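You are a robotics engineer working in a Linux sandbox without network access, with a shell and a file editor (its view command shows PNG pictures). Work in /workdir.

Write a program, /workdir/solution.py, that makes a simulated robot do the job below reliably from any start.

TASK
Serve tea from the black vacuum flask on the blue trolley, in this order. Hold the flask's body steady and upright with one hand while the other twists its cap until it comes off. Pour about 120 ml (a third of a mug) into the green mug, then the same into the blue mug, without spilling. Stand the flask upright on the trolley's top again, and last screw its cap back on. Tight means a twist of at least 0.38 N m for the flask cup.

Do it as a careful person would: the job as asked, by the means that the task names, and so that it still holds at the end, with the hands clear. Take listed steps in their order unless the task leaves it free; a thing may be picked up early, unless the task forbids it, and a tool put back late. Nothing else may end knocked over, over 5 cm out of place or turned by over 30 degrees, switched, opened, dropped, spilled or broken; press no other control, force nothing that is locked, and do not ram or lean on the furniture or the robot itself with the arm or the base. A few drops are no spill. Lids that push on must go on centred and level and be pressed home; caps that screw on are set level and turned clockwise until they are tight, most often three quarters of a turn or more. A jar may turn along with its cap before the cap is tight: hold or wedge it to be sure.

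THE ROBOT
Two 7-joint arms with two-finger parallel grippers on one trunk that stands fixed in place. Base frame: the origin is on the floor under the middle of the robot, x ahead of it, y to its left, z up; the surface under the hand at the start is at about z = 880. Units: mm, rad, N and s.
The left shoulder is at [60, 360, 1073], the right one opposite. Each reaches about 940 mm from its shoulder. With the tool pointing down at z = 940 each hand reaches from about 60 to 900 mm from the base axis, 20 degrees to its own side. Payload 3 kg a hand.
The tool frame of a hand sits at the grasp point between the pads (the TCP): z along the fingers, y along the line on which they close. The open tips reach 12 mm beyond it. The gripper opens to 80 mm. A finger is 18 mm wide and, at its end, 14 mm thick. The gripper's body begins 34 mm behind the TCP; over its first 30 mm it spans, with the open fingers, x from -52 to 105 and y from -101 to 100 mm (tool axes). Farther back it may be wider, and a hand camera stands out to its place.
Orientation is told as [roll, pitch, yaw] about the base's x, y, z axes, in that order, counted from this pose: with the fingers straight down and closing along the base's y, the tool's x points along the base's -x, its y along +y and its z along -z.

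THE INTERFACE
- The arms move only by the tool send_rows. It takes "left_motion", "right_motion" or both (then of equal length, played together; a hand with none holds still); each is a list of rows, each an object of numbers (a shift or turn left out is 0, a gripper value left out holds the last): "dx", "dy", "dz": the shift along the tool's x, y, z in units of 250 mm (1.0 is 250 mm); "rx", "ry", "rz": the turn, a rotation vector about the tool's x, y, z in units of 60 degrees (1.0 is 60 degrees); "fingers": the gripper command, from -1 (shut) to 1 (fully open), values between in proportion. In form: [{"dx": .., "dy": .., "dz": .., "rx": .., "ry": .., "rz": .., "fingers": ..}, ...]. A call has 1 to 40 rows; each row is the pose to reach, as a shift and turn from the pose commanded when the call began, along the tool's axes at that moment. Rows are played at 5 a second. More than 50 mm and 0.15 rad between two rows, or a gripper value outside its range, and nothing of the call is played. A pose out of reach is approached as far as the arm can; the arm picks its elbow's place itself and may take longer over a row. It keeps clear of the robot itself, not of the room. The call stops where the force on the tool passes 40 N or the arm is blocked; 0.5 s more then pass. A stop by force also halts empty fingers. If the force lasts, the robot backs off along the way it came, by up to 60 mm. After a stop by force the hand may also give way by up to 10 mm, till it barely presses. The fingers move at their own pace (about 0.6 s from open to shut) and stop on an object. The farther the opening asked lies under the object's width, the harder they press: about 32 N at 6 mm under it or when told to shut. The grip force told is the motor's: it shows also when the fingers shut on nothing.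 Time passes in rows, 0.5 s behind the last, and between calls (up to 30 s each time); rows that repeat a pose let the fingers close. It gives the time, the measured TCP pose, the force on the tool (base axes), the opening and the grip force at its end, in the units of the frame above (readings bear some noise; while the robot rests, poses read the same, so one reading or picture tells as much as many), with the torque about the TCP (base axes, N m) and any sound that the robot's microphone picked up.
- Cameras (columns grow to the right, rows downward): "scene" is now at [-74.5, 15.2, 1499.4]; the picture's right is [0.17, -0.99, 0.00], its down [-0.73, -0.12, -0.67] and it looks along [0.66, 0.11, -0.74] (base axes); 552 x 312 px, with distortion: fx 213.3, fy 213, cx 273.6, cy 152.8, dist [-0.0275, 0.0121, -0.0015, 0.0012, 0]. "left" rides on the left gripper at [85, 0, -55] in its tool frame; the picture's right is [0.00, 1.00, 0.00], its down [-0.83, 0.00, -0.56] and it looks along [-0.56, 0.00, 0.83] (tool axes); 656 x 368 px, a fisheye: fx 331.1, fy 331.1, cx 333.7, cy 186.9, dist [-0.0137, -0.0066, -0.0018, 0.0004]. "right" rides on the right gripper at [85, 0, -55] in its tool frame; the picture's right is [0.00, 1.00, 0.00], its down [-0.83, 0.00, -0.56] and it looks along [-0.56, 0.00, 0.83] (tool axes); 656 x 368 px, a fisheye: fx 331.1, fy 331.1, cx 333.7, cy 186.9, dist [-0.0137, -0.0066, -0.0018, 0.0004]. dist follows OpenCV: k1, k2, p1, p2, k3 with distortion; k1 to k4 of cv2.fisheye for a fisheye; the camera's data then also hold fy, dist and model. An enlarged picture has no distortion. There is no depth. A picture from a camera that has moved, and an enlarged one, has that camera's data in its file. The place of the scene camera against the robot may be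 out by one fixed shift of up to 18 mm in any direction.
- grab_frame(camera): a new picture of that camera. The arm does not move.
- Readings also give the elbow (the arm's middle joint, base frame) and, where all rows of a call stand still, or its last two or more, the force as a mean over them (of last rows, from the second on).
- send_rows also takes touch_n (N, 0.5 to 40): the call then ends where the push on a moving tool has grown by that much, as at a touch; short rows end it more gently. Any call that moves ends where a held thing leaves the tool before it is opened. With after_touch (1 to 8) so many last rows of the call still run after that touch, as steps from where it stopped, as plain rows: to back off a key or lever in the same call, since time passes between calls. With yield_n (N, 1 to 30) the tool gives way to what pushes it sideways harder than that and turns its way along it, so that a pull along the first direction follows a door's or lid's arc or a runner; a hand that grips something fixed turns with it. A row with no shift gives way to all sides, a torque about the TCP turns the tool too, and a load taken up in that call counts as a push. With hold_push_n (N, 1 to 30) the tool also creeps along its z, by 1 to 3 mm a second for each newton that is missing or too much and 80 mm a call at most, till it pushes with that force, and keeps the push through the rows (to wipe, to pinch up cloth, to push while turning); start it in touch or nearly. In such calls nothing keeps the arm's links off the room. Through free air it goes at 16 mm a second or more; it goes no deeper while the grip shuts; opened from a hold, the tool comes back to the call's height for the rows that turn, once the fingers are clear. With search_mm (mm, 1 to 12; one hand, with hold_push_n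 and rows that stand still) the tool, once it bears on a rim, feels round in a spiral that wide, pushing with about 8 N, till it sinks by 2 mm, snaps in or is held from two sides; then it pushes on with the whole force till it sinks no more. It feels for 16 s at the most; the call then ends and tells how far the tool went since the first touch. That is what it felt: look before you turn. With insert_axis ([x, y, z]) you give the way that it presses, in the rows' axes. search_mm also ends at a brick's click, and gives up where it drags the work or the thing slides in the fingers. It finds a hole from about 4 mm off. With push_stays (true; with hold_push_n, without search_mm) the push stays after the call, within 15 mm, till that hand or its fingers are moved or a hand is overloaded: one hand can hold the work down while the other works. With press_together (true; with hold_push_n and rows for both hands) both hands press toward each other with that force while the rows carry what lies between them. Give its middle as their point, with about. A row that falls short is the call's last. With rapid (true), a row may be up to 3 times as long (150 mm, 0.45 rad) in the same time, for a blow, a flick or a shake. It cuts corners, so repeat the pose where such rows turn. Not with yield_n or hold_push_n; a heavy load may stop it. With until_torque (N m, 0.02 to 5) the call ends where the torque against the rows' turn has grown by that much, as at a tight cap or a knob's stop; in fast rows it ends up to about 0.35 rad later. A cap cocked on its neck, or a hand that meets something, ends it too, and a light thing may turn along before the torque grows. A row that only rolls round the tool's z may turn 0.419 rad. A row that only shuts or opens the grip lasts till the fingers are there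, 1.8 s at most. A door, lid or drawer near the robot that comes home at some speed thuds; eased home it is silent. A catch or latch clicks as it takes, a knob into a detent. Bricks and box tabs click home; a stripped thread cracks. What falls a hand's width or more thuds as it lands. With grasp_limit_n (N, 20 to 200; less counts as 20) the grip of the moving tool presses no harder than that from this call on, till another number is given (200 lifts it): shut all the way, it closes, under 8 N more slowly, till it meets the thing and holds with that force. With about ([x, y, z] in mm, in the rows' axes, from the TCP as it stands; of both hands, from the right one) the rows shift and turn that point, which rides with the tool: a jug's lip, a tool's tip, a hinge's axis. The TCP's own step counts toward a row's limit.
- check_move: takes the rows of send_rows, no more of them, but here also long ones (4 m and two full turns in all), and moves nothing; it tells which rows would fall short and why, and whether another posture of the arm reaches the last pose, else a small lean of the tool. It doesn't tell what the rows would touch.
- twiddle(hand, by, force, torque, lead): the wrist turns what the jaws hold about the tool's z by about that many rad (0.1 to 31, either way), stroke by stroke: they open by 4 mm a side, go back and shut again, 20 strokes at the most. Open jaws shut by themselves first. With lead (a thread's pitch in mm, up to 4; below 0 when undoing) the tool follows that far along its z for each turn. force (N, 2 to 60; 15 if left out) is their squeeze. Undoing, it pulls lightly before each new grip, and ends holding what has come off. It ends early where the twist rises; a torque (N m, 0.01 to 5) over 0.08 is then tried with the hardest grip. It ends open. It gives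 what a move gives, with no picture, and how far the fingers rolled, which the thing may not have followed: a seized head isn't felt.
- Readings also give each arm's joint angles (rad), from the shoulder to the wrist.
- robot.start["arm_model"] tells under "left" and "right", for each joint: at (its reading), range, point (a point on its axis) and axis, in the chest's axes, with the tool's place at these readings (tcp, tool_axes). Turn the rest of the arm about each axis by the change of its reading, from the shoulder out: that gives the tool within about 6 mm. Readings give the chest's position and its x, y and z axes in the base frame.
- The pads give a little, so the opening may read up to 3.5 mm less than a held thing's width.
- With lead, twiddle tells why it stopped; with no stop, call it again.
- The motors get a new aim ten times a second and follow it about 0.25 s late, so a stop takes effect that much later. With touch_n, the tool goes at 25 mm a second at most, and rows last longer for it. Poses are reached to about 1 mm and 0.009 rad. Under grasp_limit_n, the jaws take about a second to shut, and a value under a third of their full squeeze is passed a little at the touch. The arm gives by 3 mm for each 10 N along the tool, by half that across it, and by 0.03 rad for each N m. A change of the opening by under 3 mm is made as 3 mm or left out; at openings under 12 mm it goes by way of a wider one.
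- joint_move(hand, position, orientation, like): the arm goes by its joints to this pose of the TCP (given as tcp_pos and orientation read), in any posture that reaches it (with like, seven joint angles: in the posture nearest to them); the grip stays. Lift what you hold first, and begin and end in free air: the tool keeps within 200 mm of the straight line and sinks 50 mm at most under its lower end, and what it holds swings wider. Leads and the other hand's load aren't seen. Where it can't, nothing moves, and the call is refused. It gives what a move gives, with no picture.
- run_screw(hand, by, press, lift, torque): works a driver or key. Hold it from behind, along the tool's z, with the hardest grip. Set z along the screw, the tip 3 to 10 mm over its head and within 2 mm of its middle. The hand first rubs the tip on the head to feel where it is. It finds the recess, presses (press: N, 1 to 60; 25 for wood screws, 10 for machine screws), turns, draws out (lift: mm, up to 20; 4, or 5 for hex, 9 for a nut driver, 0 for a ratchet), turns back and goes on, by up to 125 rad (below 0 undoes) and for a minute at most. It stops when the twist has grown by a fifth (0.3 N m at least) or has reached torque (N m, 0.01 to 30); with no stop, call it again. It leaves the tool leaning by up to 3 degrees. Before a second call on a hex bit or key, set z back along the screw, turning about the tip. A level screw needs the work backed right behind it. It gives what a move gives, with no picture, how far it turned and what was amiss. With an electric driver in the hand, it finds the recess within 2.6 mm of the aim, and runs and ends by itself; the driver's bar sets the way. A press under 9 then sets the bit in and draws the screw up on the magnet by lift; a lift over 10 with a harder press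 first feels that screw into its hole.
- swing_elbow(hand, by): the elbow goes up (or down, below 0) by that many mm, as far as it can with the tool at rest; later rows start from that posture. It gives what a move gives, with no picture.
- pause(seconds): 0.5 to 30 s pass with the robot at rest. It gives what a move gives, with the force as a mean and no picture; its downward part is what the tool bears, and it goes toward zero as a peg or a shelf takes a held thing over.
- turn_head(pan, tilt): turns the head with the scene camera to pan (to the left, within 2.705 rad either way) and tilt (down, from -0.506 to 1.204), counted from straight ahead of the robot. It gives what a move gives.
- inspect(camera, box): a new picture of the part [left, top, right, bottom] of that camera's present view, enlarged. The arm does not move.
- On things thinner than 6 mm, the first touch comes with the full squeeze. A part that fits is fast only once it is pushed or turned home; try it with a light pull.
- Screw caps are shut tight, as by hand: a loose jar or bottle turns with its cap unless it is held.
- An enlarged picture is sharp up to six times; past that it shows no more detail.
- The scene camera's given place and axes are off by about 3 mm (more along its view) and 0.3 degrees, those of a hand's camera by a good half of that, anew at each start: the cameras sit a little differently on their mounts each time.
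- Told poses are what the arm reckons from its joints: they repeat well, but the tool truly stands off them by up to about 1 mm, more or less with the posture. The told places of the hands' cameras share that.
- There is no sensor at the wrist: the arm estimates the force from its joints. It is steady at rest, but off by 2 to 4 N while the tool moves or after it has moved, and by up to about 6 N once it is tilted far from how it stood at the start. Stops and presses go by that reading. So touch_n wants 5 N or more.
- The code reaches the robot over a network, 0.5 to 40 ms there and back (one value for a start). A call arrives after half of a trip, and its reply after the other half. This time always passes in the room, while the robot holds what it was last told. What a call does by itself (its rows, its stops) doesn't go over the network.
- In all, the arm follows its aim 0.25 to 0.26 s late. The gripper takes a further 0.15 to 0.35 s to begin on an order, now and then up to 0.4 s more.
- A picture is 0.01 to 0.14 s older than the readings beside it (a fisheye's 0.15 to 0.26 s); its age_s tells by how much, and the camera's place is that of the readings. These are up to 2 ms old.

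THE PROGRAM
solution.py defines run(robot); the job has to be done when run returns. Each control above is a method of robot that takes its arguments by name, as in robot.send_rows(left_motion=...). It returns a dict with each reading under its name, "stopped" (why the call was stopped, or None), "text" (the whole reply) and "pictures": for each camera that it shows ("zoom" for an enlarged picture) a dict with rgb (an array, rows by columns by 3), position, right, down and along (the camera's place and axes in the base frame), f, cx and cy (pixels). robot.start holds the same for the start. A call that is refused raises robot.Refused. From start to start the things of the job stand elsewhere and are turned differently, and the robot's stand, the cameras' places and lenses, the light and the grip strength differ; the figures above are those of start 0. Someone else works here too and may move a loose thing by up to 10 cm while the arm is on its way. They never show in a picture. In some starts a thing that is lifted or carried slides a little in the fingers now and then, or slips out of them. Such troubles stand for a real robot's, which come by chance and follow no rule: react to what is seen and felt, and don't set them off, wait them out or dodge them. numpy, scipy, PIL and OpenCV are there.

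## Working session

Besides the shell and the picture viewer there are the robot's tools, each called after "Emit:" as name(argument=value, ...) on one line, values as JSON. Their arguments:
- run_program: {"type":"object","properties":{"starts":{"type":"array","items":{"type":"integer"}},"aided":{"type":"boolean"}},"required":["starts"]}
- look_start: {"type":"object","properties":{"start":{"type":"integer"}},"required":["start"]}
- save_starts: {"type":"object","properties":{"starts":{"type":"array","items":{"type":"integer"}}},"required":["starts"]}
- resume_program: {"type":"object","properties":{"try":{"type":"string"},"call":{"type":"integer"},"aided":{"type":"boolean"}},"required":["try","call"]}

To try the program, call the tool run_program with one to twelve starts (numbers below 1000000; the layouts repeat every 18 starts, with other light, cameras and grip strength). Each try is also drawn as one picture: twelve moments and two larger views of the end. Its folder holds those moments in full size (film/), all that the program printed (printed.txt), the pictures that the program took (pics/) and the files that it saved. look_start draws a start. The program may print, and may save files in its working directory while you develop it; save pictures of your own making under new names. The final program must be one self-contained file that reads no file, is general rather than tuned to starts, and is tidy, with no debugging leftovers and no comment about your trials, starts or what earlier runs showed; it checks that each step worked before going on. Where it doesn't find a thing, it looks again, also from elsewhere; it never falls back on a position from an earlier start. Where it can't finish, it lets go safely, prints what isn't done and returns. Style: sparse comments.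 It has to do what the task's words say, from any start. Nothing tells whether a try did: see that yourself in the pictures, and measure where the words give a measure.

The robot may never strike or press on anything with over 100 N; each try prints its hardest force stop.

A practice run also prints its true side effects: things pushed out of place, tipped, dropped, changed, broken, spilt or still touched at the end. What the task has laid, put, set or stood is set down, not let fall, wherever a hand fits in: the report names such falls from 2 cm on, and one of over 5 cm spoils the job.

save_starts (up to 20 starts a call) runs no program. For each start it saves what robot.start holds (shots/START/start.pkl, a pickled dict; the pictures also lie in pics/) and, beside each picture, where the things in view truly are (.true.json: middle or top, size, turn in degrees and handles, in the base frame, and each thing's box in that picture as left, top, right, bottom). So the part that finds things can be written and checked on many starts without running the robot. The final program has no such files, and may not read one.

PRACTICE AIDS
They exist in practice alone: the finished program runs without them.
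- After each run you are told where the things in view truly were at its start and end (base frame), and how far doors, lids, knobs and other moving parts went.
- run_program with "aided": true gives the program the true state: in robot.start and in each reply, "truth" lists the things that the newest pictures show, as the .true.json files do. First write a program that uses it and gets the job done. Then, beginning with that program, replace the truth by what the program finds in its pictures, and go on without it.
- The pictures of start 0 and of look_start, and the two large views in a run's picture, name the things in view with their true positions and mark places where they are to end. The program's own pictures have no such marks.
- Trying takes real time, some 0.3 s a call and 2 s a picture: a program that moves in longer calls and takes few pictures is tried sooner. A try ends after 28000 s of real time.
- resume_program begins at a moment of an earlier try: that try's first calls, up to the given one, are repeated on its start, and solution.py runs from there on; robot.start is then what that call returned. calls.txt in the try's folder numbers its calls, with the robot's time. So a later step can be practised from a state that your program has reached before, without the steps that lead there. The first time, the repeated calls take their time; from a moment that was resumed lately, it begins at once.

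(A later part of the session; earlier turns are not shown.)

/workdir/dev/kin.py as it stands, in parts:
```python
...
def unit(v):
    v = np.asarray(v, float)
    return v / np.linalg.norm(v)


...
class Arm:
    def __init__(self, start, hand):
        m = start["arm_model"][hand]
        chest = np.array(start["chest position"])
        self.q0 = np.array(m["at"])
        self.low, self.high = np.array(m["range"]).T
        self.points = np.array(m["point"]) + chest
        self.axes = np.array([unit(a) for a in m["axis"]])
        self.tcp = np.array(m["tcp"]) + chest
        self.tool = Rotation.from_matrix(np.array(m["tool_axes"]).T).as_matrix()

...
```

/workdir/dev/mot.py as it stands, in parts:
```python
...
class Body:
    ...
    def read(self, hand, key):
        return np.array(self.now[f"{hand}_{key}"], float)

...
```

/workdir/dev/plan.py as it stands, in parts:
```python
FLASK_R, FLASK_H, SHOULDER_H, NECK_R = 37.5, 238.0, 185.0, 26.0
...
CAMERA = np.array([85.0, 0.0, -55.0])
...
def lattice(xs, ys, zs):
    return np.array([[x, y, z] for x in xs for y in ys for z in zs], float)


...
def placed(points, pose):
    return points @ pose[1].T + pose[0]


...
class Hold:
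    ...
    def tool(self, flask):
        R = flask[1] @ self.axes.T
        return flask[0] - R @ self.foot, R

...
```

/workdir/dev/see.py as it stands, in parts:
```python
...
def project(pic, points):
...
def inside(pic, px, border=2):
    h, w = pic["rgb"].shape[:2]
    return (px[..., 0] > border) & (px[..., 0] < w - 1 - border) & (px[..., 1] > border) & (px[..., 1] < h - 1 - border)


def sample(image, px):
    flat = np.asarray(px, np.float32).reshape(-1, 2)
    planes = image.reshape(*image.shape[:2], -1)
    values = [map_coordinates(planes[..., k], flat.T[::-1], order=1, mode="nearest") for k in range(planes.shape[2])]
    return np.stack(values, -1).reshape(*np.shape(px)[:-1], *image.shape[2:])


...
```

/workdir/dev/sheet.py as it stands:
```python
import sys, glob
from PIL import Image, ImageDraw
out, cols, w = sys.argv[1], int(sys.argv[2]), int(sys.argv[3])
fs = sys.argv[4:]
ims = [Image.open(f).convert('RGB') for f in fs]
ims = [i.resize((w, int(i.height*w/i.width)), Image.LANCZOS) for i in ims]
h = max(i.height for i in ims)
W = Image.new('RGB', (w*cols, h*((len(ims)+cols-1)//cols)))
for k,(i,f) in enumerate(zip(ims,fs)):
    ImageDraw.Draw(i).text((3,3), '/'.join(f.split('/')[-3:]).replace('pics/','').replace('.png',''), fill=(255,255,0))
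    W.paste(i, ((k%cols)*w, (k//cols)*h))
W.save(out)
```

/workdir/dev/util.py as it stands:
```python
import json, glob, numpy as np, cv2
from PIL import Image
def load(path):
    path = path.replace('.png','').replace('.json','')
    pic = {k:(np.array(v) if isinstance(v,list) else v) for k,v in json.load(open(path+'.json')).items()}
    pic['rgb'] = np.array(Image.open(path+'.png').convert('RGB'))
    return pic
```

```bash
cd /workdir; grep -v -E "text: (left|right) joints allow[^|]*$" runs/008_start0/printed.txt | cut -c1-200 | grep -v -E "v 0.0 rate" | head -90
```

```text
[high] t=9.8 
    right [ 474.9 -235.8 1207.9] x [ 0. -0. -1.] z [-0.  1. -0.] F [-1.2, 2.8, 2.1] T [-0.12, -0.21, 0.07] open 80.1 0.0 q [-0.07 -0.3  -0.15  2.45  1.41  1.72 -2.16]
[grip] t=21.2 
    right [ 474.8  -70.6 1008. ] x [-0. -0. -1.] z [-0.  1. -0.] F [-0.67, 2.67, 3.6] T [-0.11, -0.38, 0.15] open 72.5 32.0 q [ 0.16  0.12  0.06  2.51  1.76  1.46 -2.63]
<gripped> t=21.2 vacuum flask in right: [ 6.  -0.2  4.6] tilt 0 at [475.0, -66.0, 1002.0] ; flask cup in left: [-209.09 -174.73  244.97] tilt 0 at [476.0, -66.0, 1102.0] open 80.1 72.5
[stroke] t=32.3 
    left [ 475.3  -65.  1115.8] x [-0.38 -0.93  0.  ] z [-0.  0. -1.] F [1.0, -0.6, -1.4] T [0.19, -0.03, -0.21] open 71.1 31.9 q [ 0.52  0.12  0.29  1.81 -0.04  1.22  2.  ]
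[stroke] t=43.6 
    left [ 475.3  -65.5 1117.4] x [-0.37 -0.93  0.01] z [ 0.   -0.01 -1.  ] F [0.2, -0.3, -1.1] T [-0.08, -0.05, -0.13] open 70.6 32.6 q [ 0.52  0.11  0.29  1.81 -0.03  1.22  2.01]
<off> t=46.5 vacuum flask in right: [ 5.8  -0.99  5.4 ] tilt 0 at [476.0, -66.0, 1002.0] ; flask cup in left: [-0.46 -0.46 11.4 ] tilt 0 at [476.0, -65.0, 1176.0] open 70.6 72.5
<before green> t=53.4 vacuum flask in right: [ 5.8 -1.   5.4] tilt 0 at [476.0, -66.0, 1002.0] ; flask cup in left: [ 0.11 -0.18 11.22] tilt 12 at [645.0, 92.0, 1346.0] open 70.6 72.5
plan green 0.5989743420949883 [70. 45.] 0.679501585372265 12.208678113113592 [ 0.18  0.2   0.08  2.36  1.41  1.66 -2.56] [ 0.53  0.49  0.1   1.51  0.48  1.77 -0.55]
[carried] t=56.8 
    right [ 426.8  -44.3 1020.7] x [-0. -0. -1.] z [-0.42  0.91 -0.  ] F [-0.8, 1.0, -6.1] T [0.27, -0.43, 0.43] open 72.5 32.5 q [ 0.18  0.19  0.08  2.36  1.42  1.66 -2.56]
<carried> t=56.8 vacuum flask in right: [ 5.7  -0.17  4.66] tilt 0 at [425.0, -40.0, 1015.0] ; flask cup in left: [-0.21 -0.18 11.49] tilt 12 at [645.0, 92.0, 1346.0] open 70.6 72.5
[view] t=64.2 
    left [ 463.3  244.6 1212.6] x [-0.33  0.9  -0.29] z [ 0.1  -0.28 -0.96] F [0.3, 1.2, 1.1] T [-0.19, -0.15, -0.19] open 70.6 32.1 q [-0.15 -0.56  0.25  2.28  0.42  1.31 -1.24]
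    right [ 460.3   47.5 1006.9] x [-0.26 -0.72 -0.64] z [-0.51  0.67 -0.54] F [1.8, 3.0, -6.5] T [0.16, -0.1, 0.66] open 72.5 32.3 q [ 0.38  0.26  0.16  2.04  1.02  1.26 -1.54]
<tilted> t=65.2 vacuum flask in right: [ 5.59 -0.96  5.15] tilt 47 at [457.0, 47.0, 1000.0] ; flask cup in left: [-0.57  0.34 11.26] tilt 17 at [465.0, 241.0, 1202.0] open 70.6 72.5
rim [493.81 157.01 961.91] 1.0 [496.   156.94]
   t 80.6 tilt 88.0 v 10.7 rate 13.4 true tilt [85] hand tilt 88.22
   t 81.4 tilt 88.9 v 38.6 rate 34.9 true tilt [85] hand tilt 88.57
   t 82.2 tilt 88.9 v 59.6 rate 26.2 true tilt [85] hand tilt 88.80
   t 83.0 tilt 88.9 v 80.6 rate 26.2 true tilt [85] hand tilt 88.80
   t 83.8 tilt 88.9 v 86.4 rate 7.3 true tilt [85] hand tilt 88.80
   t 84.6 tilt 89.3 v 95.7 rate 11.6 true tilt [86] hand tilt 89.43
   t 85.4 tilt 89.3 v 105.0 rate 11.6 true tilt [86] hand tilt 89.31
   t 86.2 tilt 89.3 v 109.7 rate 5.8 true tilt [86] hand tilt 89.60
   t 87.0 tilt 89.5 v 116.6 rate 8.7 true tilt [86] hand tilt 89.37
[back] t=88.2 
    right [456.2  35.8 996.2] x [-0.34 -0.92 -0.22] z [-0.6   0.39 -0.7 ] F [0.2, 0.4, -2.5] T [0.18, -0.5, 0.44] open 72.5 31.6 q [ 0.44  0.32  0.13  1.91  0.69  1.37 -1.03]
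FINAL green 128.2900383320846
<poured> t=89.7 vacuum flask in right: [5.52 0.43 5.16] tilt 74 at [451.0, 33.0, 992.0] ; flask cup in left: [-0.42  0.51 11.21] tilt 17 at [466.0, 241.0, 1202.0] open 70.6 72.5
<before blue> t=98.5 vacuum flask in right: [ 5.38 -0.61  4.82] tilt 5 at [426.0, -40.0, 1015.0] ; flask cup in left: [ 0.    0.5  11.56] tilt 12 at [647.0, 96.0, 1346.0] open 70.6 72.5
plan blue 0.5379309515294204 [30. 45.] 0.6344217539358574 0.0 [ 0.19  0.16  0.17  2.4   2.1   1.22 -2.66] [ 0.35  0.64  0.05  1.32  0.72  1.55 -0.18]
[carried] t=102.8 
    right [ 536.8  -27.2 1020.5] x [ 0.  0. -1.] z [0.26 0.97 0.  ] F [-0.4, 1.7, -2.0] T [-0.16, -0.02, 0.24] open 72.5 32.6 q [ 0.19  0.15  0.17  2.41  2.1   1.22 -2.66]
<carried> t=102.8 vacuum flask in right: [ 6.5  -0.78  5.59] tilt 5 at [539.0, -22.0, 1014.0] ; flask cup in left: [ 0.04  0.61 10.83] tilt 12 at [647.0, 96.0, 1347.0] open 70.6 72.5
[view] t=108.8 
    left [ 735.4  174.1 1213.2] x [ 0.17  0.94 -0.29] z [-0.05 -0.29 -0.96] F [-0.2, 0.5, 0.1] T [0.04, -0.12, -0.3] open 70.6 32.1 q [-0.09  0.56  0.44  0.98  0.07  1.61 -1.45]
    right [ 623.4   21.3 1007.6] x [-0.66 -0.38 -0.65] z [ 0.05  0.84 -0.54] F [-0.5, 3.7, -2.8] T [-0.36, -0.31, 0.19] open 72.5 31.4 q [ 0.32  0.35  0.15  1.93  1.34  0.81 -1.35]
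<tilted> t=109.8 vacuum flask in right: [ 4.96 -0.32  5.02] tilt 46 at [620.0, 24.0, 1001.0] ; flask cup in left: [-0.2   0.47 11.47] tilt 17 at [736.0, 171.0, 1201.0] open 70.6 72.5
rim [718.09  83.84 963.01] 0.9333333333333333 [720.5   82.75]
   t 119.2 tilt 95.5 v 14.2 rate 17.8 true tilt [90] hand tilt 95.39
   t 120.0 tilt 95.9 v 46.8 rate 40.7 true tilt [90] hand tilt 96.02
   t 120.8 tilt 95.9 v 80.6 rate 42.2 true tilt [90] hand tilt 96.02
   t 121.6 tilt 95.9 v 82.9 rate 2.9 true tilt [90] hand tilt 96.02
   t 122.4 tilt 96.9 v 88.7 rate 7.3 true tilt [91] hand tilt 96.47
   t 123.2 tilt 97.2 v 106.2 rate 21.8 true tilt [92] hand tilt 97.28
[back] t=124.6 
    right [ 614.    17.  1005.1] x [-0.86 -0.5  -0.08] z [-0.3   0.64 -0.71] F [0.0, 2.9, -3.5] T [0.05, -0.27, 0.36] open 72.5 32.0 q [ 0.36  0.47  0.06  1.68  0.84  1.18 -0.55]
FINAL blue 121.30509976590942
<poured> t=126.1 vacuum flask in right: [ 5.37 -0.24  5.51] tilt 80 at [608.0, 18.0, 1001.0] ; flask cup in left: [-0.41 -0.4  11.64] tilt 17 at [735.0, 171.0, 1201.0] open 70.6 72.5
<upright> t=134.8 vacuum flask in right: [ 5.56 -0.74  5.73] tilt 7 at [540.0, -22.0, 1015.0] ; flask cup in left: [-0.39 -0.51 11.34] tilt 12 at [654.0, 100.0, 1337.0] open 70.6 72.5
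[home] t=136.8 
    right [ 474.9  -71.6 1019.1] x [ 0.    0.01 -1.  ] z [-0.01  1.    0.01] F [0.8, 3.6, -2.0] T [0.01, -0.07, 0.41] open 72.5 31.7 q [ 0.07  0.09  0.15  2.51  1.75  1.46 -2.62]
<home> t=136.8 vacuum flask in right: [ 6.13 -1.11  5.56] tilt 8 at [476.0, -66.0, 1013.0] ; flask cup in left: [-0.39 -0.41 11.34] tilt 12 at [654.0, 100.0, 1337.0] open 70.6 72.5
[down] t=138.4 stopped in row 5 (right hand): the force on the tool changed by as much as was asked; the commanded pose now lies on the row's line, as far along as the tool got
    text: right joints allow a turn about the tool's z of: [4.538, -0.873] | stopped in row 5 (right hand): the force on the tool changed by as much as was asked; the commanded pose now lies on the ro
    right [ 475.3  -71.3 1010.9] x [ 0.  0. -1.] z [-0.  1.  0.] F [-1.4, 3.2, -0.3] T [-0.19, -0.31, 0.11] open 72.5 31.6 q [ 0.07  0.12  0.15  2.5   1.75  1.46 -2.63]
<down> t=138.4 vacuum flask in right: [ 5.92 -0.71  5.28] tilt 7 at [476.0, -66.0, 1005.0] ; flask cup in left: [-0.3  -0.41 11.32] tilt 12 at [654.0, 100.0, 1337.0] open 70.6 72.5
[open] t=139.7 
    right [ 475.3  -71.3 1011. ] x [ 0.  0. -1.] z [-0.  1.  0.] F [-1.77, 3.13, 2.81] T [-0.25, -0.31, 0.1] open 80.1 0.0 q [ 0.07  0.12  0.15  2.5   1.75  1.46 -2.63]
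<open> t=139.7 vacuum flask in right: [ 9.08 -1.76 21.26] tilt 0 at [477.0, -50.0, 1002.0] ; flask cup in left: [-0.27 -0.41 11.42] tilt 12 at [654.0, 100.0, 1337.0] open 70.6 80.1
[regrip] t=142.6 
    right [ 475.9  -71.6 1007.6] x [ 0. -0. -1.] z [ 0.  1. -0.] F [-0.16, 3.11, 3.3] T [-0.05, -0.17, 0.07] open 68.3 31.6 q [ 0.07  0.12  0.15  2.5   1.75  1.45 -2.63]
      T {'name': 'vacuum flask', 'centre': [477.0, -50.0, 1002.0], 'yaw': -4.0, 'tilt': 0, 'foot_top_z': [883.0, 1121.0]}
      T {'name': 'flask cup', 'centre': [654.0, 100.0, 1337.0], 'yaw': -65.0, 'tilt': 12, 'foot_top_z': [1296.0, 1378.0]}
<regrip> t=142.6 vacuum flask in right: [ 5.58 -1.02 21.61] tilt 0 at [477.0, -50.0, 1002.0] ; flask cup in left: [-0.39 -0.41 11.34] tilt 12 at [654.0, 100.0, 1337.0] open 70.6 68.3
      T {'name': 'vacuum flask', 'centre': [476.0, -50.0, 1002.0], 'yaw': -4.0, 'tilt': 0, 'foot_top_z': [883.0, 1121.0]}
      T {'name': 'flask cup', 'centre': [475.0, -66.0, 1176.0], 'yaw': -135.0, 'tilt': 0, 'foot_top_z': [1144.0, 1207.0]}
<over> t=148.4 vacuum flask in right: [ 5.6 -0.3 21.6] tilt 0 at [476.0, -50.0, 1002.0] ; flask cup in left: [ 0.12  0.   10.9 ] tilt 0 at [475.0, -66.0, 1176.0] open 70.6 68.3
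```

View /workdir/runs/008_start0/film.png

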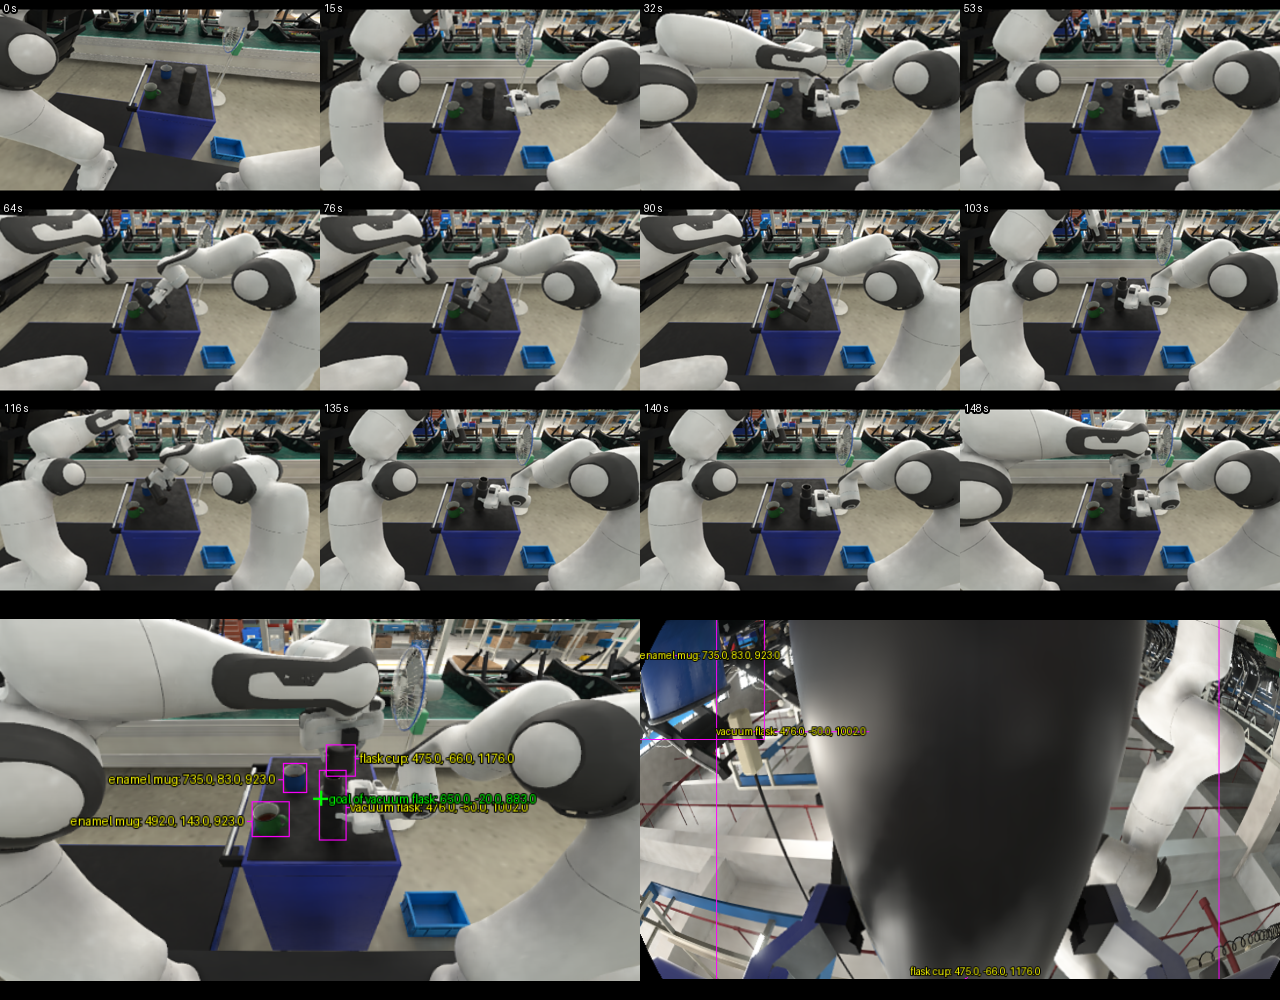

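```bash
cd /workdir; R=runs/008_start0/pics; ls $R/*_{right,left}.png | xargs -n1 basename | tr '\n' ' '; python3 dev/sheet.py pics/s.png 3 520 $(ls $R/*_right.png | grep -v 000_ | head -6) $(ls $R/*_left.png | grep -v 000_ | head -4)  $(ls $R/*_left.png | tail -2)
```

```text
000_left.png 000_right.png 005_left.png 011_right.png 015_right.png 018_right.png 020_right.png 023_right.png 025_left.png 042_left.png 047_left.png 055_left.png 125_left.png 133_left.png 175_right.png 180_right.png 184_right.png 187_left.png 189_left.png 
```

View /workdir/pics/s.png

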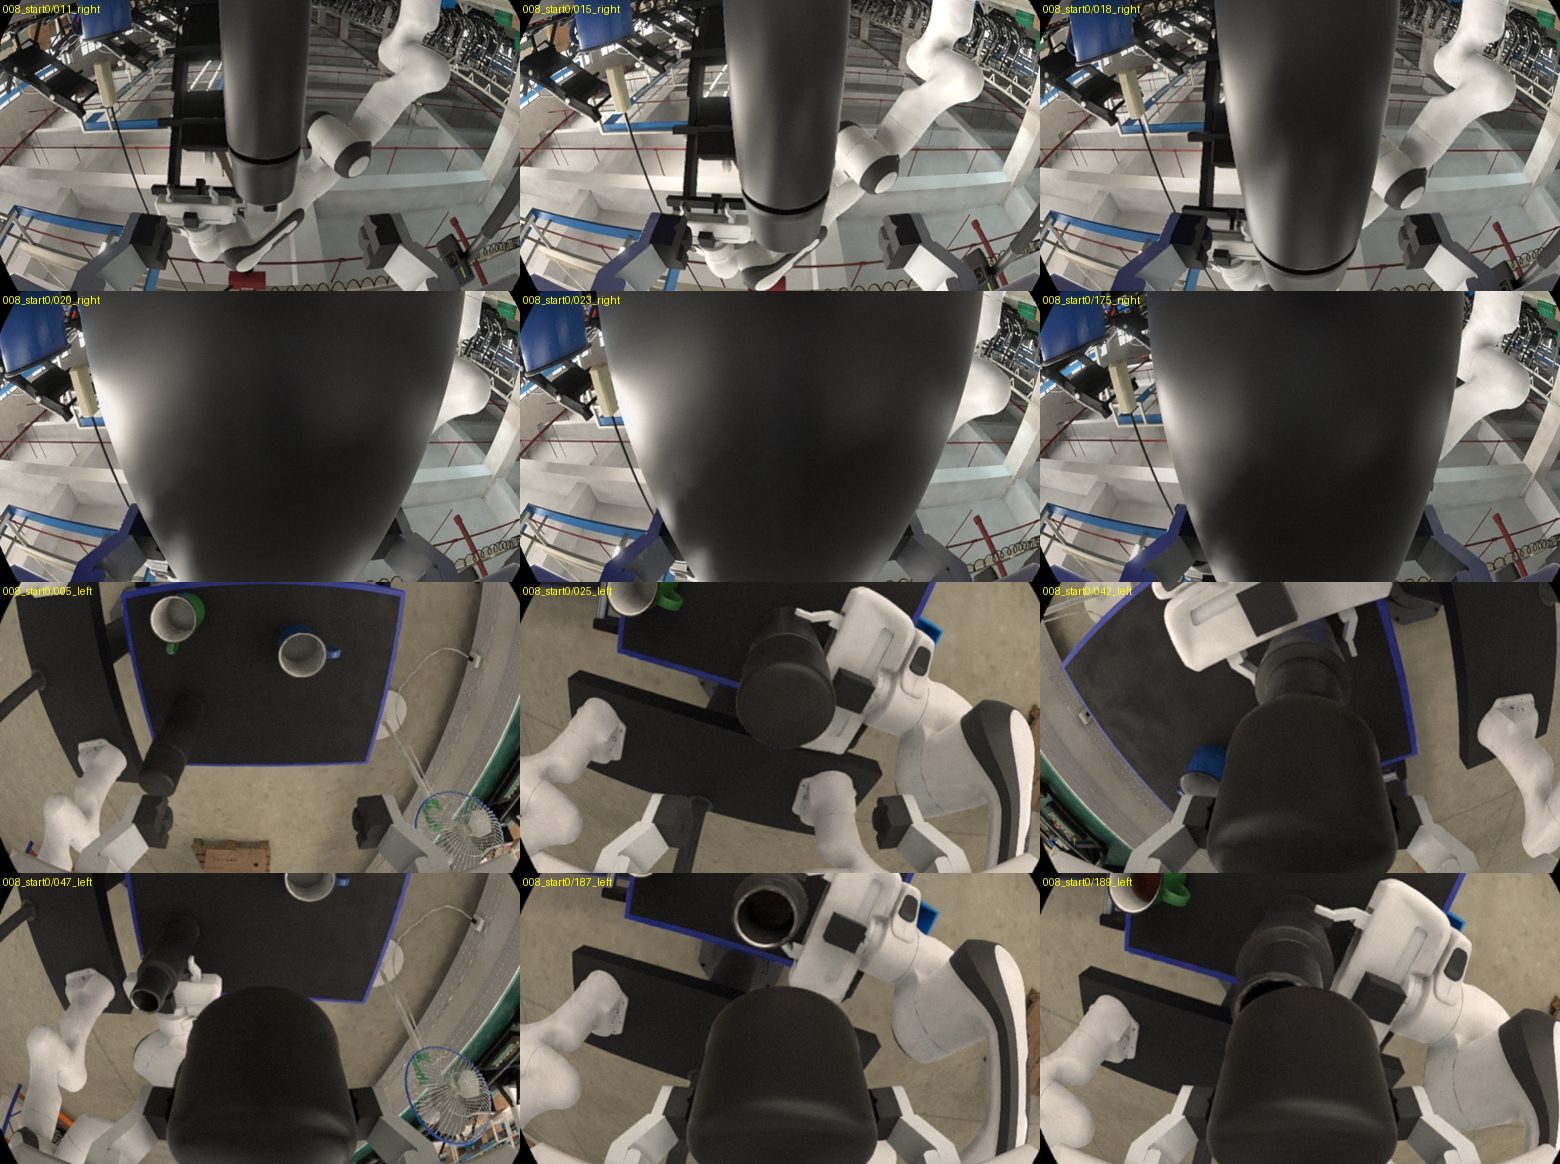

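```bash
cd /workdir/dev; cat > see2.py <<'EOF'


def edge_field(pic, blur=0.9):
    """Colour gradients (rows, columns, x|y, colour) with smooth shading taken out."""
    image = np.sqrt(pic["rgb"].astype(np.float32) + 10)
    image = cv2.GaussianBlur(image, (0, 0), blur) - 0.8 * cv2.GaussianBlur(image, (0, 0), 4 * blur)
    gy, gx = np.gradient(image, axis=(0, 1))
    return np.stack([gx, gy], 2)


def edge_strength(pic, field, px, soft):
    """How clearly, from 0 to 1, an edge runs along each point of the pixel curves (..., points, 2)."""
    along = np.gradient(px, axis=-2)
    along /= np.linalg.norm(along, axis=-1, keepdims=True) + 1e-9
    g = sample(field, px)
    across = np.linalg.norm(g[..., 0, :] * along[..., 1:] - g[..., 1, :] * along[..., :1], axis=-1)
    lengthwise = np.linalg.norm(g[..., 0, :] * along[..., :1] + g[..., 1, :] * along[..., 1:], axis=-1)
    clear = np.maximum(0, across - lengthwise)
    return clear / (clear + soft) * inside(pic, px)


def flanks(eye, point, axis, radius, lengths):
    """Points on the two outline edges of cylinders, seen from the eye: (..., side, length, 3)."""
    w = point - eye
    w = w - (w * axis).sum(-1, keepdims=True) * axis
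    d = np.linalg.norm(w, axis=-1, keepdims=True)
    s = np.minimum(radius / d, 0.99)
    back, out = -radius * s * w / d, radius * np.sqrt(1 - s * s) * np.cross(axis, w / d)
    ends = np.stack([point + back + out, point + back - out], -2)
    return ends[..., None, :] + lengths[:, None] * np.broadcast_to(axis, point.shape)[..., None, None, :]


def flask_in_hand(pic, tool):
    """Where the flask's axis passes the pads and its direction, in the tool frame; and how clear its edges are."""
    field = edge_field(pic)
    lengths = np.linspace(-78, -18, 40)

    def score(x):
        point = np.c_[0 * x[:, 0], x[:, 0], x[:, 1]]
        axis = np.c_[-np.ones(len(x)), x[:, 2], x[:, 3]]
        axis /= np.linalg.norm(axis, axis=1, keepdims=True)
        edges = flanks(pic["position"], placed(point, tool), axis @ tool[1].T, FLASK_R, lengths)
        return edge_strength(pic, field, project(pic, edges), 0.15).mean(-1), point, axis

    # Each edge fixes a plane through the camera, so the two are searched for apart.
    grid = lattice(np.arange(-4, 24, 0.25), (0,), np.arange(-0.32, 0.2, 0.006))
    grid = np.c_[0 * grid[:, 0], grid]
    sides, points, axes = score(grid)
    normals = []
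    eye = (pic["position"] - tool[0]) @ tool[1]
    for side in (0, 1):
        k = sides[:, side].argmax()
        edge = flanks(eye, points[k], axes[k], FLASK_R, lengths[[0, -1]])[side] - eye
        n = unit(np.cross(*edge))
        normals.append(n * np.sign(n @ (points[k] - eye)))
    axis = unit(np.cross(*normals))
    point = np.linalg.solve([*normals, [1, 0, 0]], [FLASK_R + n @ eye for n in normals] + [0])
    return point, axis * -np.sign(axis[0]), float(sides.max(0).min())
EOF
cat > t6.py <<'EOF'
from util import *
for f in ('kin','mot','plan','see','see2'): exec(open(f+'.py').read())
np.set_printoptions(precision=3, suppress=True, linewidth=200)
CR=np.array([[0,1,0],[-0.8275,0,-0.5615],[-0.5615,0,0.8275]]).T
def tool_of(p):
    R=np.c_[p['right'],p['down'],p['along']]@CR.T
    return p['position']-R@CAMERA,R
if __name__=='__main__':
  for n in ('020','023','175','180','184'):
    p=load(f'../runs/008_start0/pics/{n}_right'); t0=time.time(); pt,ax,s=flask_in_hand(p,tool_of(p)); print(n,pt,np.degrees(ax[1:]),s,time.time()-t0)
EOF
python3 t6.py; grep -n "" ../runs/008_start0/calls.txt | tail -26 | cut -d: -f2 | tr '\n' ';'
```

```text
020 [0.    1.275 3.183] [-0.     0.229] 0.8253781419695196 0.38819122314453125
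023 [0.    0.422 3.231] [-0.435  0.077] 0.8243974369576819 0.2748997211456299
175 [0.    0.327 2.997] [ 0.112 -7.107] 0.7633327706296072 0.22937941551208496
180 [ 0.    -0.946 19.842] [-0.2    0.222] 0.7025145448747036 0.2649097442626953
184 [ 0.    -0.073 20.626] [-0.3    0.751] 0.7240338355713366 0.24434471130371094
147 124.6 s send_rows;148 126.1 s pause;149 126.1 s inspect;150 126.2 s grab_frame;151 128.7 s send_rows;152 131.1 s send_rows;153 134.8 s send_rows;154 134.8 s grab_frame;155 136.8 s send_rows;156 136.8 s grab_frame;157 136.8 s grab_frame;158 138.4 s send_rows;159 138.4 s grab_frame;160 139.7 s send_rows;161 139.8 s grab_frame;162 139.8 s grab_frame;163 140.8 s send_rows;164 142.6 s send_rows;165 142.6 s grab_frame;166 142.7 s grab_frame;167 145.6 s send_rows;168 146.8 s send_rows;169 146.9 s grab_frame;170 148.4 s send_rows;171 148.4 s grab_frame;172 148.5 s grab_frame;
```

```bash
cd /workdir; ls; ls dev; wc -l dev/*.py; cat dev/kin.py dev/mot.py
```

```text
dev
pics
runs
shots
solution.py
start0
dbg.py
e1.py
e2.py
e3.py
e4.py
e5.py
e6.py
kin.py
mot.py
plan.py
see.py
see2.py
sheet.py
t1.py
t2.py
t3.py
t4.py
t5.py
t6.py
util.py
   20 dev/dbg.py
   34 dev/e1.py
   35 dev/e2.py
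   33 dev/e3.py
   11 dev/e4.py
   20 dev/e5.py
  143 dev/e6.py
   73 dev/kin.py
   63 dev/mot.py
  218 dev/plan.py
   97 dev/see.py
   58 dev/see2.py
   12 dev/sheet.py
   23 dev/t1.py
   32 dev/t2.py
   39 dev/t3.py
   21 dev/t4.py
    5 dev/t5.py
   10 dev/t6.py
    7 dev/util.py
  954 total
import time

import cv2
import numpy as np
from scipy.ndimage import gaussian_filter1d, map_coordinates
from scipy.optimize import least_squares
from scipy.spatial.transform import Rotation

UP = np.array([0.0, 0.0, 1.0])
HOME_AXES = np.diag([-1.0, 1.0, -1.0])


def unit(v):
    v = np.asarray(v, float)
    return v / np.linalg.norm(v)


def heading(angle):
    return np.array([np.cos(angle), np.sin(angle), 0.0])


def spin(axis, angle):
    x, y, z = axis
    k = np.array([[0, -z, y], [z, 0, -x], [-y, x, 0]])
    return np.eye(3) + np.sin(angle) * k + (1 - np.cos(angle)) * (k @ k)


def rotvec(R):
    return Rotation.from_matrix(R).as_rotvec()


def from_rpy(rpy):
    return Rotation.from_euler("xyz", rpy).as_matrix() @ HOME_AXES


class Arm:
    def __init__(self, start, hand):
        m = start["arm_model"][hand]
        chest = np.array(start["chest position"])
        self.q0 = np.array(m["at"])
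        self.low, self.high = np.array(m["range"]).T
        self.points = np.array(m["point"]) + chest
        self.axes = np.array([unit(a) for a in m["axis"]])
        self.tcp = np.array(m["tcp"]) + chest
        self.tool = Rotation.from_matrix(np.array(m["tool_axes"]).T).as_matrix()

    def fk(self, q):
        R, t = np.eye(3), np.zeros(3)
        points, axes = np.empty((7, 3)), np.empty((7, 3))
        for i in range(7):
            points[i], axes[i] = R @ self.points[i] + t, R @ self.axes[i]
            R = R @ spin(self.axes[i], q[i] - self.q0[i])
            t = points[i] - R @ self.points[i]
        return R @ self.tcp + t, R @ self.tool, points, axes

    def margin(self, q):
        return float(np.min(np.minimum(q - self.low, self.high - q)))

    def ik(self, p, R, q, steps=40):
        q = np.array(q, float)
        mid, half = (self.low + self.high) / 2, (self.high - self.low) / 2
        for n in range(steps):
            at, Rq, points, axes = self.fk(q)
            err = np.r_[(p - at) / 300, rotvec(R @ Rq.T)]
            size = np.linalg.norm(err)
            if size < 2e-3 and n > 1:
                return q
            J = np.vstack([np.cross(axes, at - points).T / 300, axes.T])
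            inv = J.T @ np.linalg.inv(J @ J.T + 1e-3 * np.eye(6))
            away = -0.15 * ((q - mid) / half) ** 5 * (n < steps // 3)
            dq = inv @ err + away - inv @ (J @ away)
            q = np.clip(q + dq * min(1, 0.4 / (np.abs(dq).max() + 1e-9)), self.low, self.high)
        return None


def blend(a, b, s):
    turn = Rotation.from_rotvec(s * rotvec(b[1] @ a[1].T)).as_matrix()
    return a[0] + s * (b[0] - a[0]), turn @ a[1]


def steps(a, b, mm=40.0, rad=0.12):
    n = max(np.linalg.norm(b[0] - a[0]) / mm, np.linalg.norm(rotvec(b[1] @ a[1].T)) / rad)
    n = max(1, int(np.ceil(n)))
    return [blend(a, b, k / n) for k in range(1, n + 1)]


def as_row(base, pose):
    shift = base[1].T @ (pose[0] - base[0]) / 250
    turn = rotvec(base[1].T @ pose[1]) / np.radians(60)
    return dict(zip(("dx", "dy", "dz", "rx", "ry", "rz"), map(float, (*shift, *turn))))


def side_axes(azimuth):
    z = heading(azimuth)
    return np.c_[-UP, np.cross(z, -UP), z]


def down_axes(azimuth):
    x = heading(azimuth)
    return np.c_[x, np.cross(-UP, x), -UP]


class Body:
    def __init__(self, robot):
        self.robot = robot
        self.now = robot.start

    def call(self, name, **args):
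        reply = getattr(self.robot, name)(**args)
        if "left_tcp_pos" in reply:
            self.now = reply
        return reply

    def read(self, hand, key):
        return np.array(self.now[f"{hand}_{key}"], float)

    def pose(self, hand):
        return self.read(hand, "tcp_pos"), from_rpy(self.read(hand, "orientation"))

    def play(self, hand, poses, fingers=None, **args):
        for k in range(0, len(poses), 40):
            base = self.pose(hand)
            rows = [as_row(base, p) for p in poses[k:k + 40]]
            if fingers is not None:
                rows[0]["fingers"] = fingers
            reply = self.call("send_rows", **{f"{hand}_motion": rows}, **args)
            if reply["stopped"]:
                break
        return reply

    def go(self, hand, p, R=None, mm=40.0, rad=0.12, **args):
        here = self.pose(hand)
        return self.play(hand, steps(here, (np.array(p, float), here[1] if R is None else R), mm, rad), **args)

    def grip(self, hand, value, **args):
        return self.call("send_rows", **{f"{hand}_motion": [{"fingers": value}] * 2}, **args)
```

```bash
cd /workdir; cat dev/plan.py
```

```text
FLASK_R, FLASK_H, SHOULDER_H, NECK_R = 37.5, 238.0, 185.0, 26.0
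CAPPED_H, CAP_H, CAP_R = 250.0, 63.0, 36.0
MUG_R, MUG_H, HANDLE_R, HANDLE_H = 43.0, 80.0, 75.0, 74.0
GRIP_H, GRIP_DEPTH, CAP_DEPTH = 125.0, 5.5, 19.0
CAMERA = np.array([85.0, 0.0, -55.0])
SIDE_POSTURE = np.array([0.15, 0.17, 0.08, 2.49, 1.77, 1.45, -2.67])
FIRST_TILT, LAST_TILT = 50.0, 104.0


def lattice(xs, ys, zs):
    return np.array([[x, y, z] for x in xs for y in ys for z in zs], float)


def rings(radii_heights, n=12):
    a = np.arange(n) * 2 * np.pi / n
    return np.vstack([np.c_[r * np.cos(a), r * np.sin(a), np.full(n, h)] for r, h in radii_heights])


HAND_SKIN = np.vstack([
    lattice((-10, 10), (-54, 54), (12,)), lattice((-10, 10), (-68, 68), (-24,)),
    lattice((-32, 32), (-75, -38, 0, 38, 75), (-34, -66, -100)), lattice((-24, 24), (-101, 101), (-34, -66, -100)),
    lattice((-52,), (-30, 30), (-40, -90)), lattice((65, 105), (-26, 26), (-34, -80)),
    rings([(48, -120), (52, -160), (55, -200), (55, -240), (55, -280)], 8)])
HAND_BALLS = np.array([[0, -65, -65, 50], [0, 0, -70, 55], [0, 65, -65, 50], [82, 0, -58, 38], [0, -45, -8, 28],
                       [0, 45, -8, 28], [0, 0, -140, 55], [0, 0, -220, 65]], float)
FLASK_SKIN = rings([(FLASK_R, h) for h in np.linspace(0, SHOULDER_H, 7)] + [(NECK_R, h) for h in (205, 222, FLASK_H)], 16)
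FLASK_BALLS = np.array([[0, 0, h, 45] for h in (25, 85, 145, 210)], float)


def placed(points, pose):
    return points @ pose[1].T + pose[0]


def arm_balls(arm, q):
    p, R, joints, _ = arm.fk(q)
    links = [joints[3] + s * (joints[5] - joints[3]) for s in np.linspace(0, 1, 6)]
    return np.vstack([np.c_[placed(HAND_BALLS[:, :3], (p, R)), HAND_BALLS[:, 3]], np.c_[links, np.full(6, 75)]])


def ball_gap(a, b):
    return float((np.linalg.norm(a[:, None, :3] - b[None, :, :3], axis=2) - a[:, None, 3] - b[None, :, 3]).min())


def trace(arm, q, poses):
    """Joint angles along the poses, or None where the arm cannot follow them."""
    path = []
    for p, R in poses:
        q = arm.ik(p, R, q, steps=14)
        if q is None:
            return None
        path.append(q)
    return path


class Table:
    def __init__(self, top):
        self.top = top
        self.mugs = {}
        self.low = self.high = None

    def posts(self):
        for centre in self.mugs.values():
            yield centre, MUG_R, self.top + MUG_H
            yield centre, HANDLE_R, self.top + HANDLE_H

    def gap(self, points):
        """Least distance from the points to a mug, whichever way its handle is turned."""
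        return min(np.maximum(np.linalg.norm(points[:, :2] - c, axis=1) - r, points[:, 2] - z).min()
                   for c, r, z in self.posts())

    def rise(self, points, over=12.0, beside=12.0):
        """How far the points have to go up to pass over the top and the mugs."""
        floor = np.full(len(points), self.top)
        for c, r, z in self.posts():
            near = np.linalg.norm(points[:, :2] - c, axis=1) < r + beside
            floor[near] = np.maximum(floor[near], z)
        return float((floor + over - points[:, 2]).max())

    def overhang(self, xy):
        return float(max((self.low - xy).max(), (xy - self.high).max()))


class Hold:
    """The flask's foot and axes in the frame of the tool that holds it."""

    def __init__(self, height=GRIP_H, depth=GRIP_DEPTH):
        self.foot = np.array([height, 0.0, depth])
        self.axes = side_axes(0).T

    def flask(self, tool):
        return placed(self.foot, tool), tool[1] @ self.axes

    def tool(self, flask):
        R = flask[1] @ self.axes.T
        return flask[0] - R @ self.foot, R

    def skin(self, flask):
        return np.vstack([placed(FLASK_SKIN, flask), placed(HAND_SKIN, self.tool(flask))])

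    def balls(self, tool):
        return np.c_[placed(FLASK_BALLS[:, :3], self.flask(tool)), FLASK_BALLS[:, 3]]


def upright(xy, z, azimuth):
    return np.array([xy[0], xy[1], z], float), spin(UP, azimuth)


def carry(table, hold, a, b):
    """Flask poses from a to b, as low as the mugs allow, and the greatest lift."""
    way = [a] + steps(a, b, mm=12, rad=0.05)
    need = np.array([max(0.0, table.rise(hold.skin(f))) for f in way])
    lift = np.array([(need - 8.0 * np.maximum(0, np.abs(np.arange(len(way)) - k) - 1)).max() for k in range(len(way))])
    marks = [a] + [(f[0] + max(0.0, h) * UP, f[1]) for f, h in zip(way, lift)] + [b]
    poses = [f for m, n in zip(marks, marks[1:]) if np.linalg.norm(m[0] - n[0]) > 0.3 or not np.allclose(m[1], n[1])
             for f in steps(m, n, mm=16, rad=0.06)]
    return poses or [b], float(lift.max())


class Pour:
    """Flask poses that keep the lip over a mug at any tilt (degrees) toward the given bearing."""
    SHORT = 10.0

    def __init__(self, table, hold, mug, bearing, hand_side):
        self.bearing, self.azimuth = bearing, bearing + hand_side
        self.hand_side = hand_side
        self.lip = np.r_[mug, table.top + MUG_H + 18] - self.SHORT * heading(bearing)
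        self.tilts = np.linspace(FIRST_TILT, LAST_TILT, 10)
        self.lifts = np.array([max(0.0, table.rise(hold.skin(self.low(t)))) for t in self.tilts])
        foot = self.at(FIRST_TILT)[0]
        self.early = np.linspace(0, FIRST_TILT, 6)
        self.feet = np.array([foot + UP * table.rise(hold.skin((foot, self.axes(t)))) for t in self.early])
        self.feet[-1] = foot

    def axes(self, tilt):
        return spin(np.cross(UP, heading(self.bearing)), np.radians(tilt)) @ spin(UP, self.azimuth)

    def low(self, tilt):
        R = self.axes(tilt)
        return self.lip - R @ (FLASK_H * UP + NECK_R * heading(-self.hand_side)), R

    def at(self, tilt):
        if tilt < FIRST_TILT:
            return np.array([np.interp(tilt, self.early, c) for c in self.feet.T]), self.axes(tilt)
        p, R = self.low(tilt)
        return p + UP * np.interp(tilt, self.tilts, self.lifts), R


def plan_pour(arm, q, table, hold, here, mug):
    options = []
    for bearing in np.radians(np.arange(-20, 181, 10)):
        for hand_side in np.radians([-60, -45, -30, -15, 0, 15, 30, 45, 60, 75]):
            if not np.radians(40) < bearing + hand_side < np.radians(165):
                continue
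            pour = Pour(table, hold, mug, bearing, hand_side)
            start = pour.at(0)
            cost = (pour.lifts[4:8].mean() / 25 + (pour.feet[:, 2].max() - table.top) / 150
                    + max(0.0, table.overhang(start[0][:2]) + 30) / 100 + 0.15 * abs(abs(hand_side) - 0.7))
            options.append((cost, len(options), pour))
    best = None
    for cost, _, pour in sorted(options):
        if best and cost > best[0]:
            break
        way, lift = carry(table, hold, here, pour.at(0))
        tilt = [pour.at(t) for t in np.linspace(8, LAST_TILT, 13)]
        path = trace(arm, q, [hold.tool(f) for f in way[::-4][::-1] + tilt])
        if path is None:
            continue
        margin = min(arm.margin(j) for j in path[-14:])
        cost += lift / 200 + 6 * max(0.0, 0.45 - margin) + 3 * max(0.0, 0.2 - min(arm.margin(j) for j in path))
        if best is None or cost < best[0]:
            best = cost, pour, way, path, margin, lift
    return best


def plan_grasp(arm, table, xy, standoff):
    best = None
    for azimuth in np.radians(np.arange(40, 151, 5)):
        R = side_axes(azimuth)
        grip = np.r_[xy, table.top + GRIP_H]
        poses = [(grip - d * R[:, 2], R) for d in np.linspace(standoff, GRIP_DEPTH, 6)]
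        q = arm.ik(*poses[0], SIDE_POSTURE)
        path = None if q is None else trace(arm, q, poses)
        if path is None:
            continue
        gap = min(table.gap(placed(HAND_SKIN, p)) for p in poses)
        score = min(gap, 25) / 12 + 3 * min(0.45, min(arm.margin(j) for j in path)) - 0.4 * abs(azimuth - np.radians(90))
        if best is None or score > best[0]:
            best = score, azimuth, gap, q
    return best


def view_pose(target, bearing, slope, distance, off_axis=np.radians(15)):
    """Tool pose whose camera sees the target beside what the fingers hold."""
    h = heading(bearing)
    R = spin(np.cross(UP, h), slope + off_axis - np.pi / 2) @ down_axes(bearing + np.pi)
    return target - distance * (h * np.cos(slope) - UP * np.sin(slope)) - R @ CAMERA, R


def plan_view(arm, q, here, target, pour, obstacles):
    best = None
    for bearing in np.radians(np.arange(-150, 51, 10)):
        aside = abs((bearing - pour.bearing) % (2 * np.pi) - np.pi)
        if aside > np.radians(105):
            continue
        for distance in (360.0, 420.0, 480.0):
            pose = view_pose(target, bearing, np.radians(58), distance)
            path = trace(arm, q, steps(here, pose, mm=70, rad=0.3))
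            if path is None:
                continue
            balls = np.vstack([arm_balls(arm, path[-1]), np.r_[placed(np.array([0, 0, 15.0]), pose), 48]])
            gap = ball_gap(balls, obstacles)
            score = (min(gap, 70) / 25 + 4 * min(0.4, min(arm.margin(j) for j in path))
                     - 0.6 * abs(aside - np.radians(40)) - distance / 400)
            if best is None or score > best[0]:
                best = score, pose, bearing, gap, distance
    return best
```

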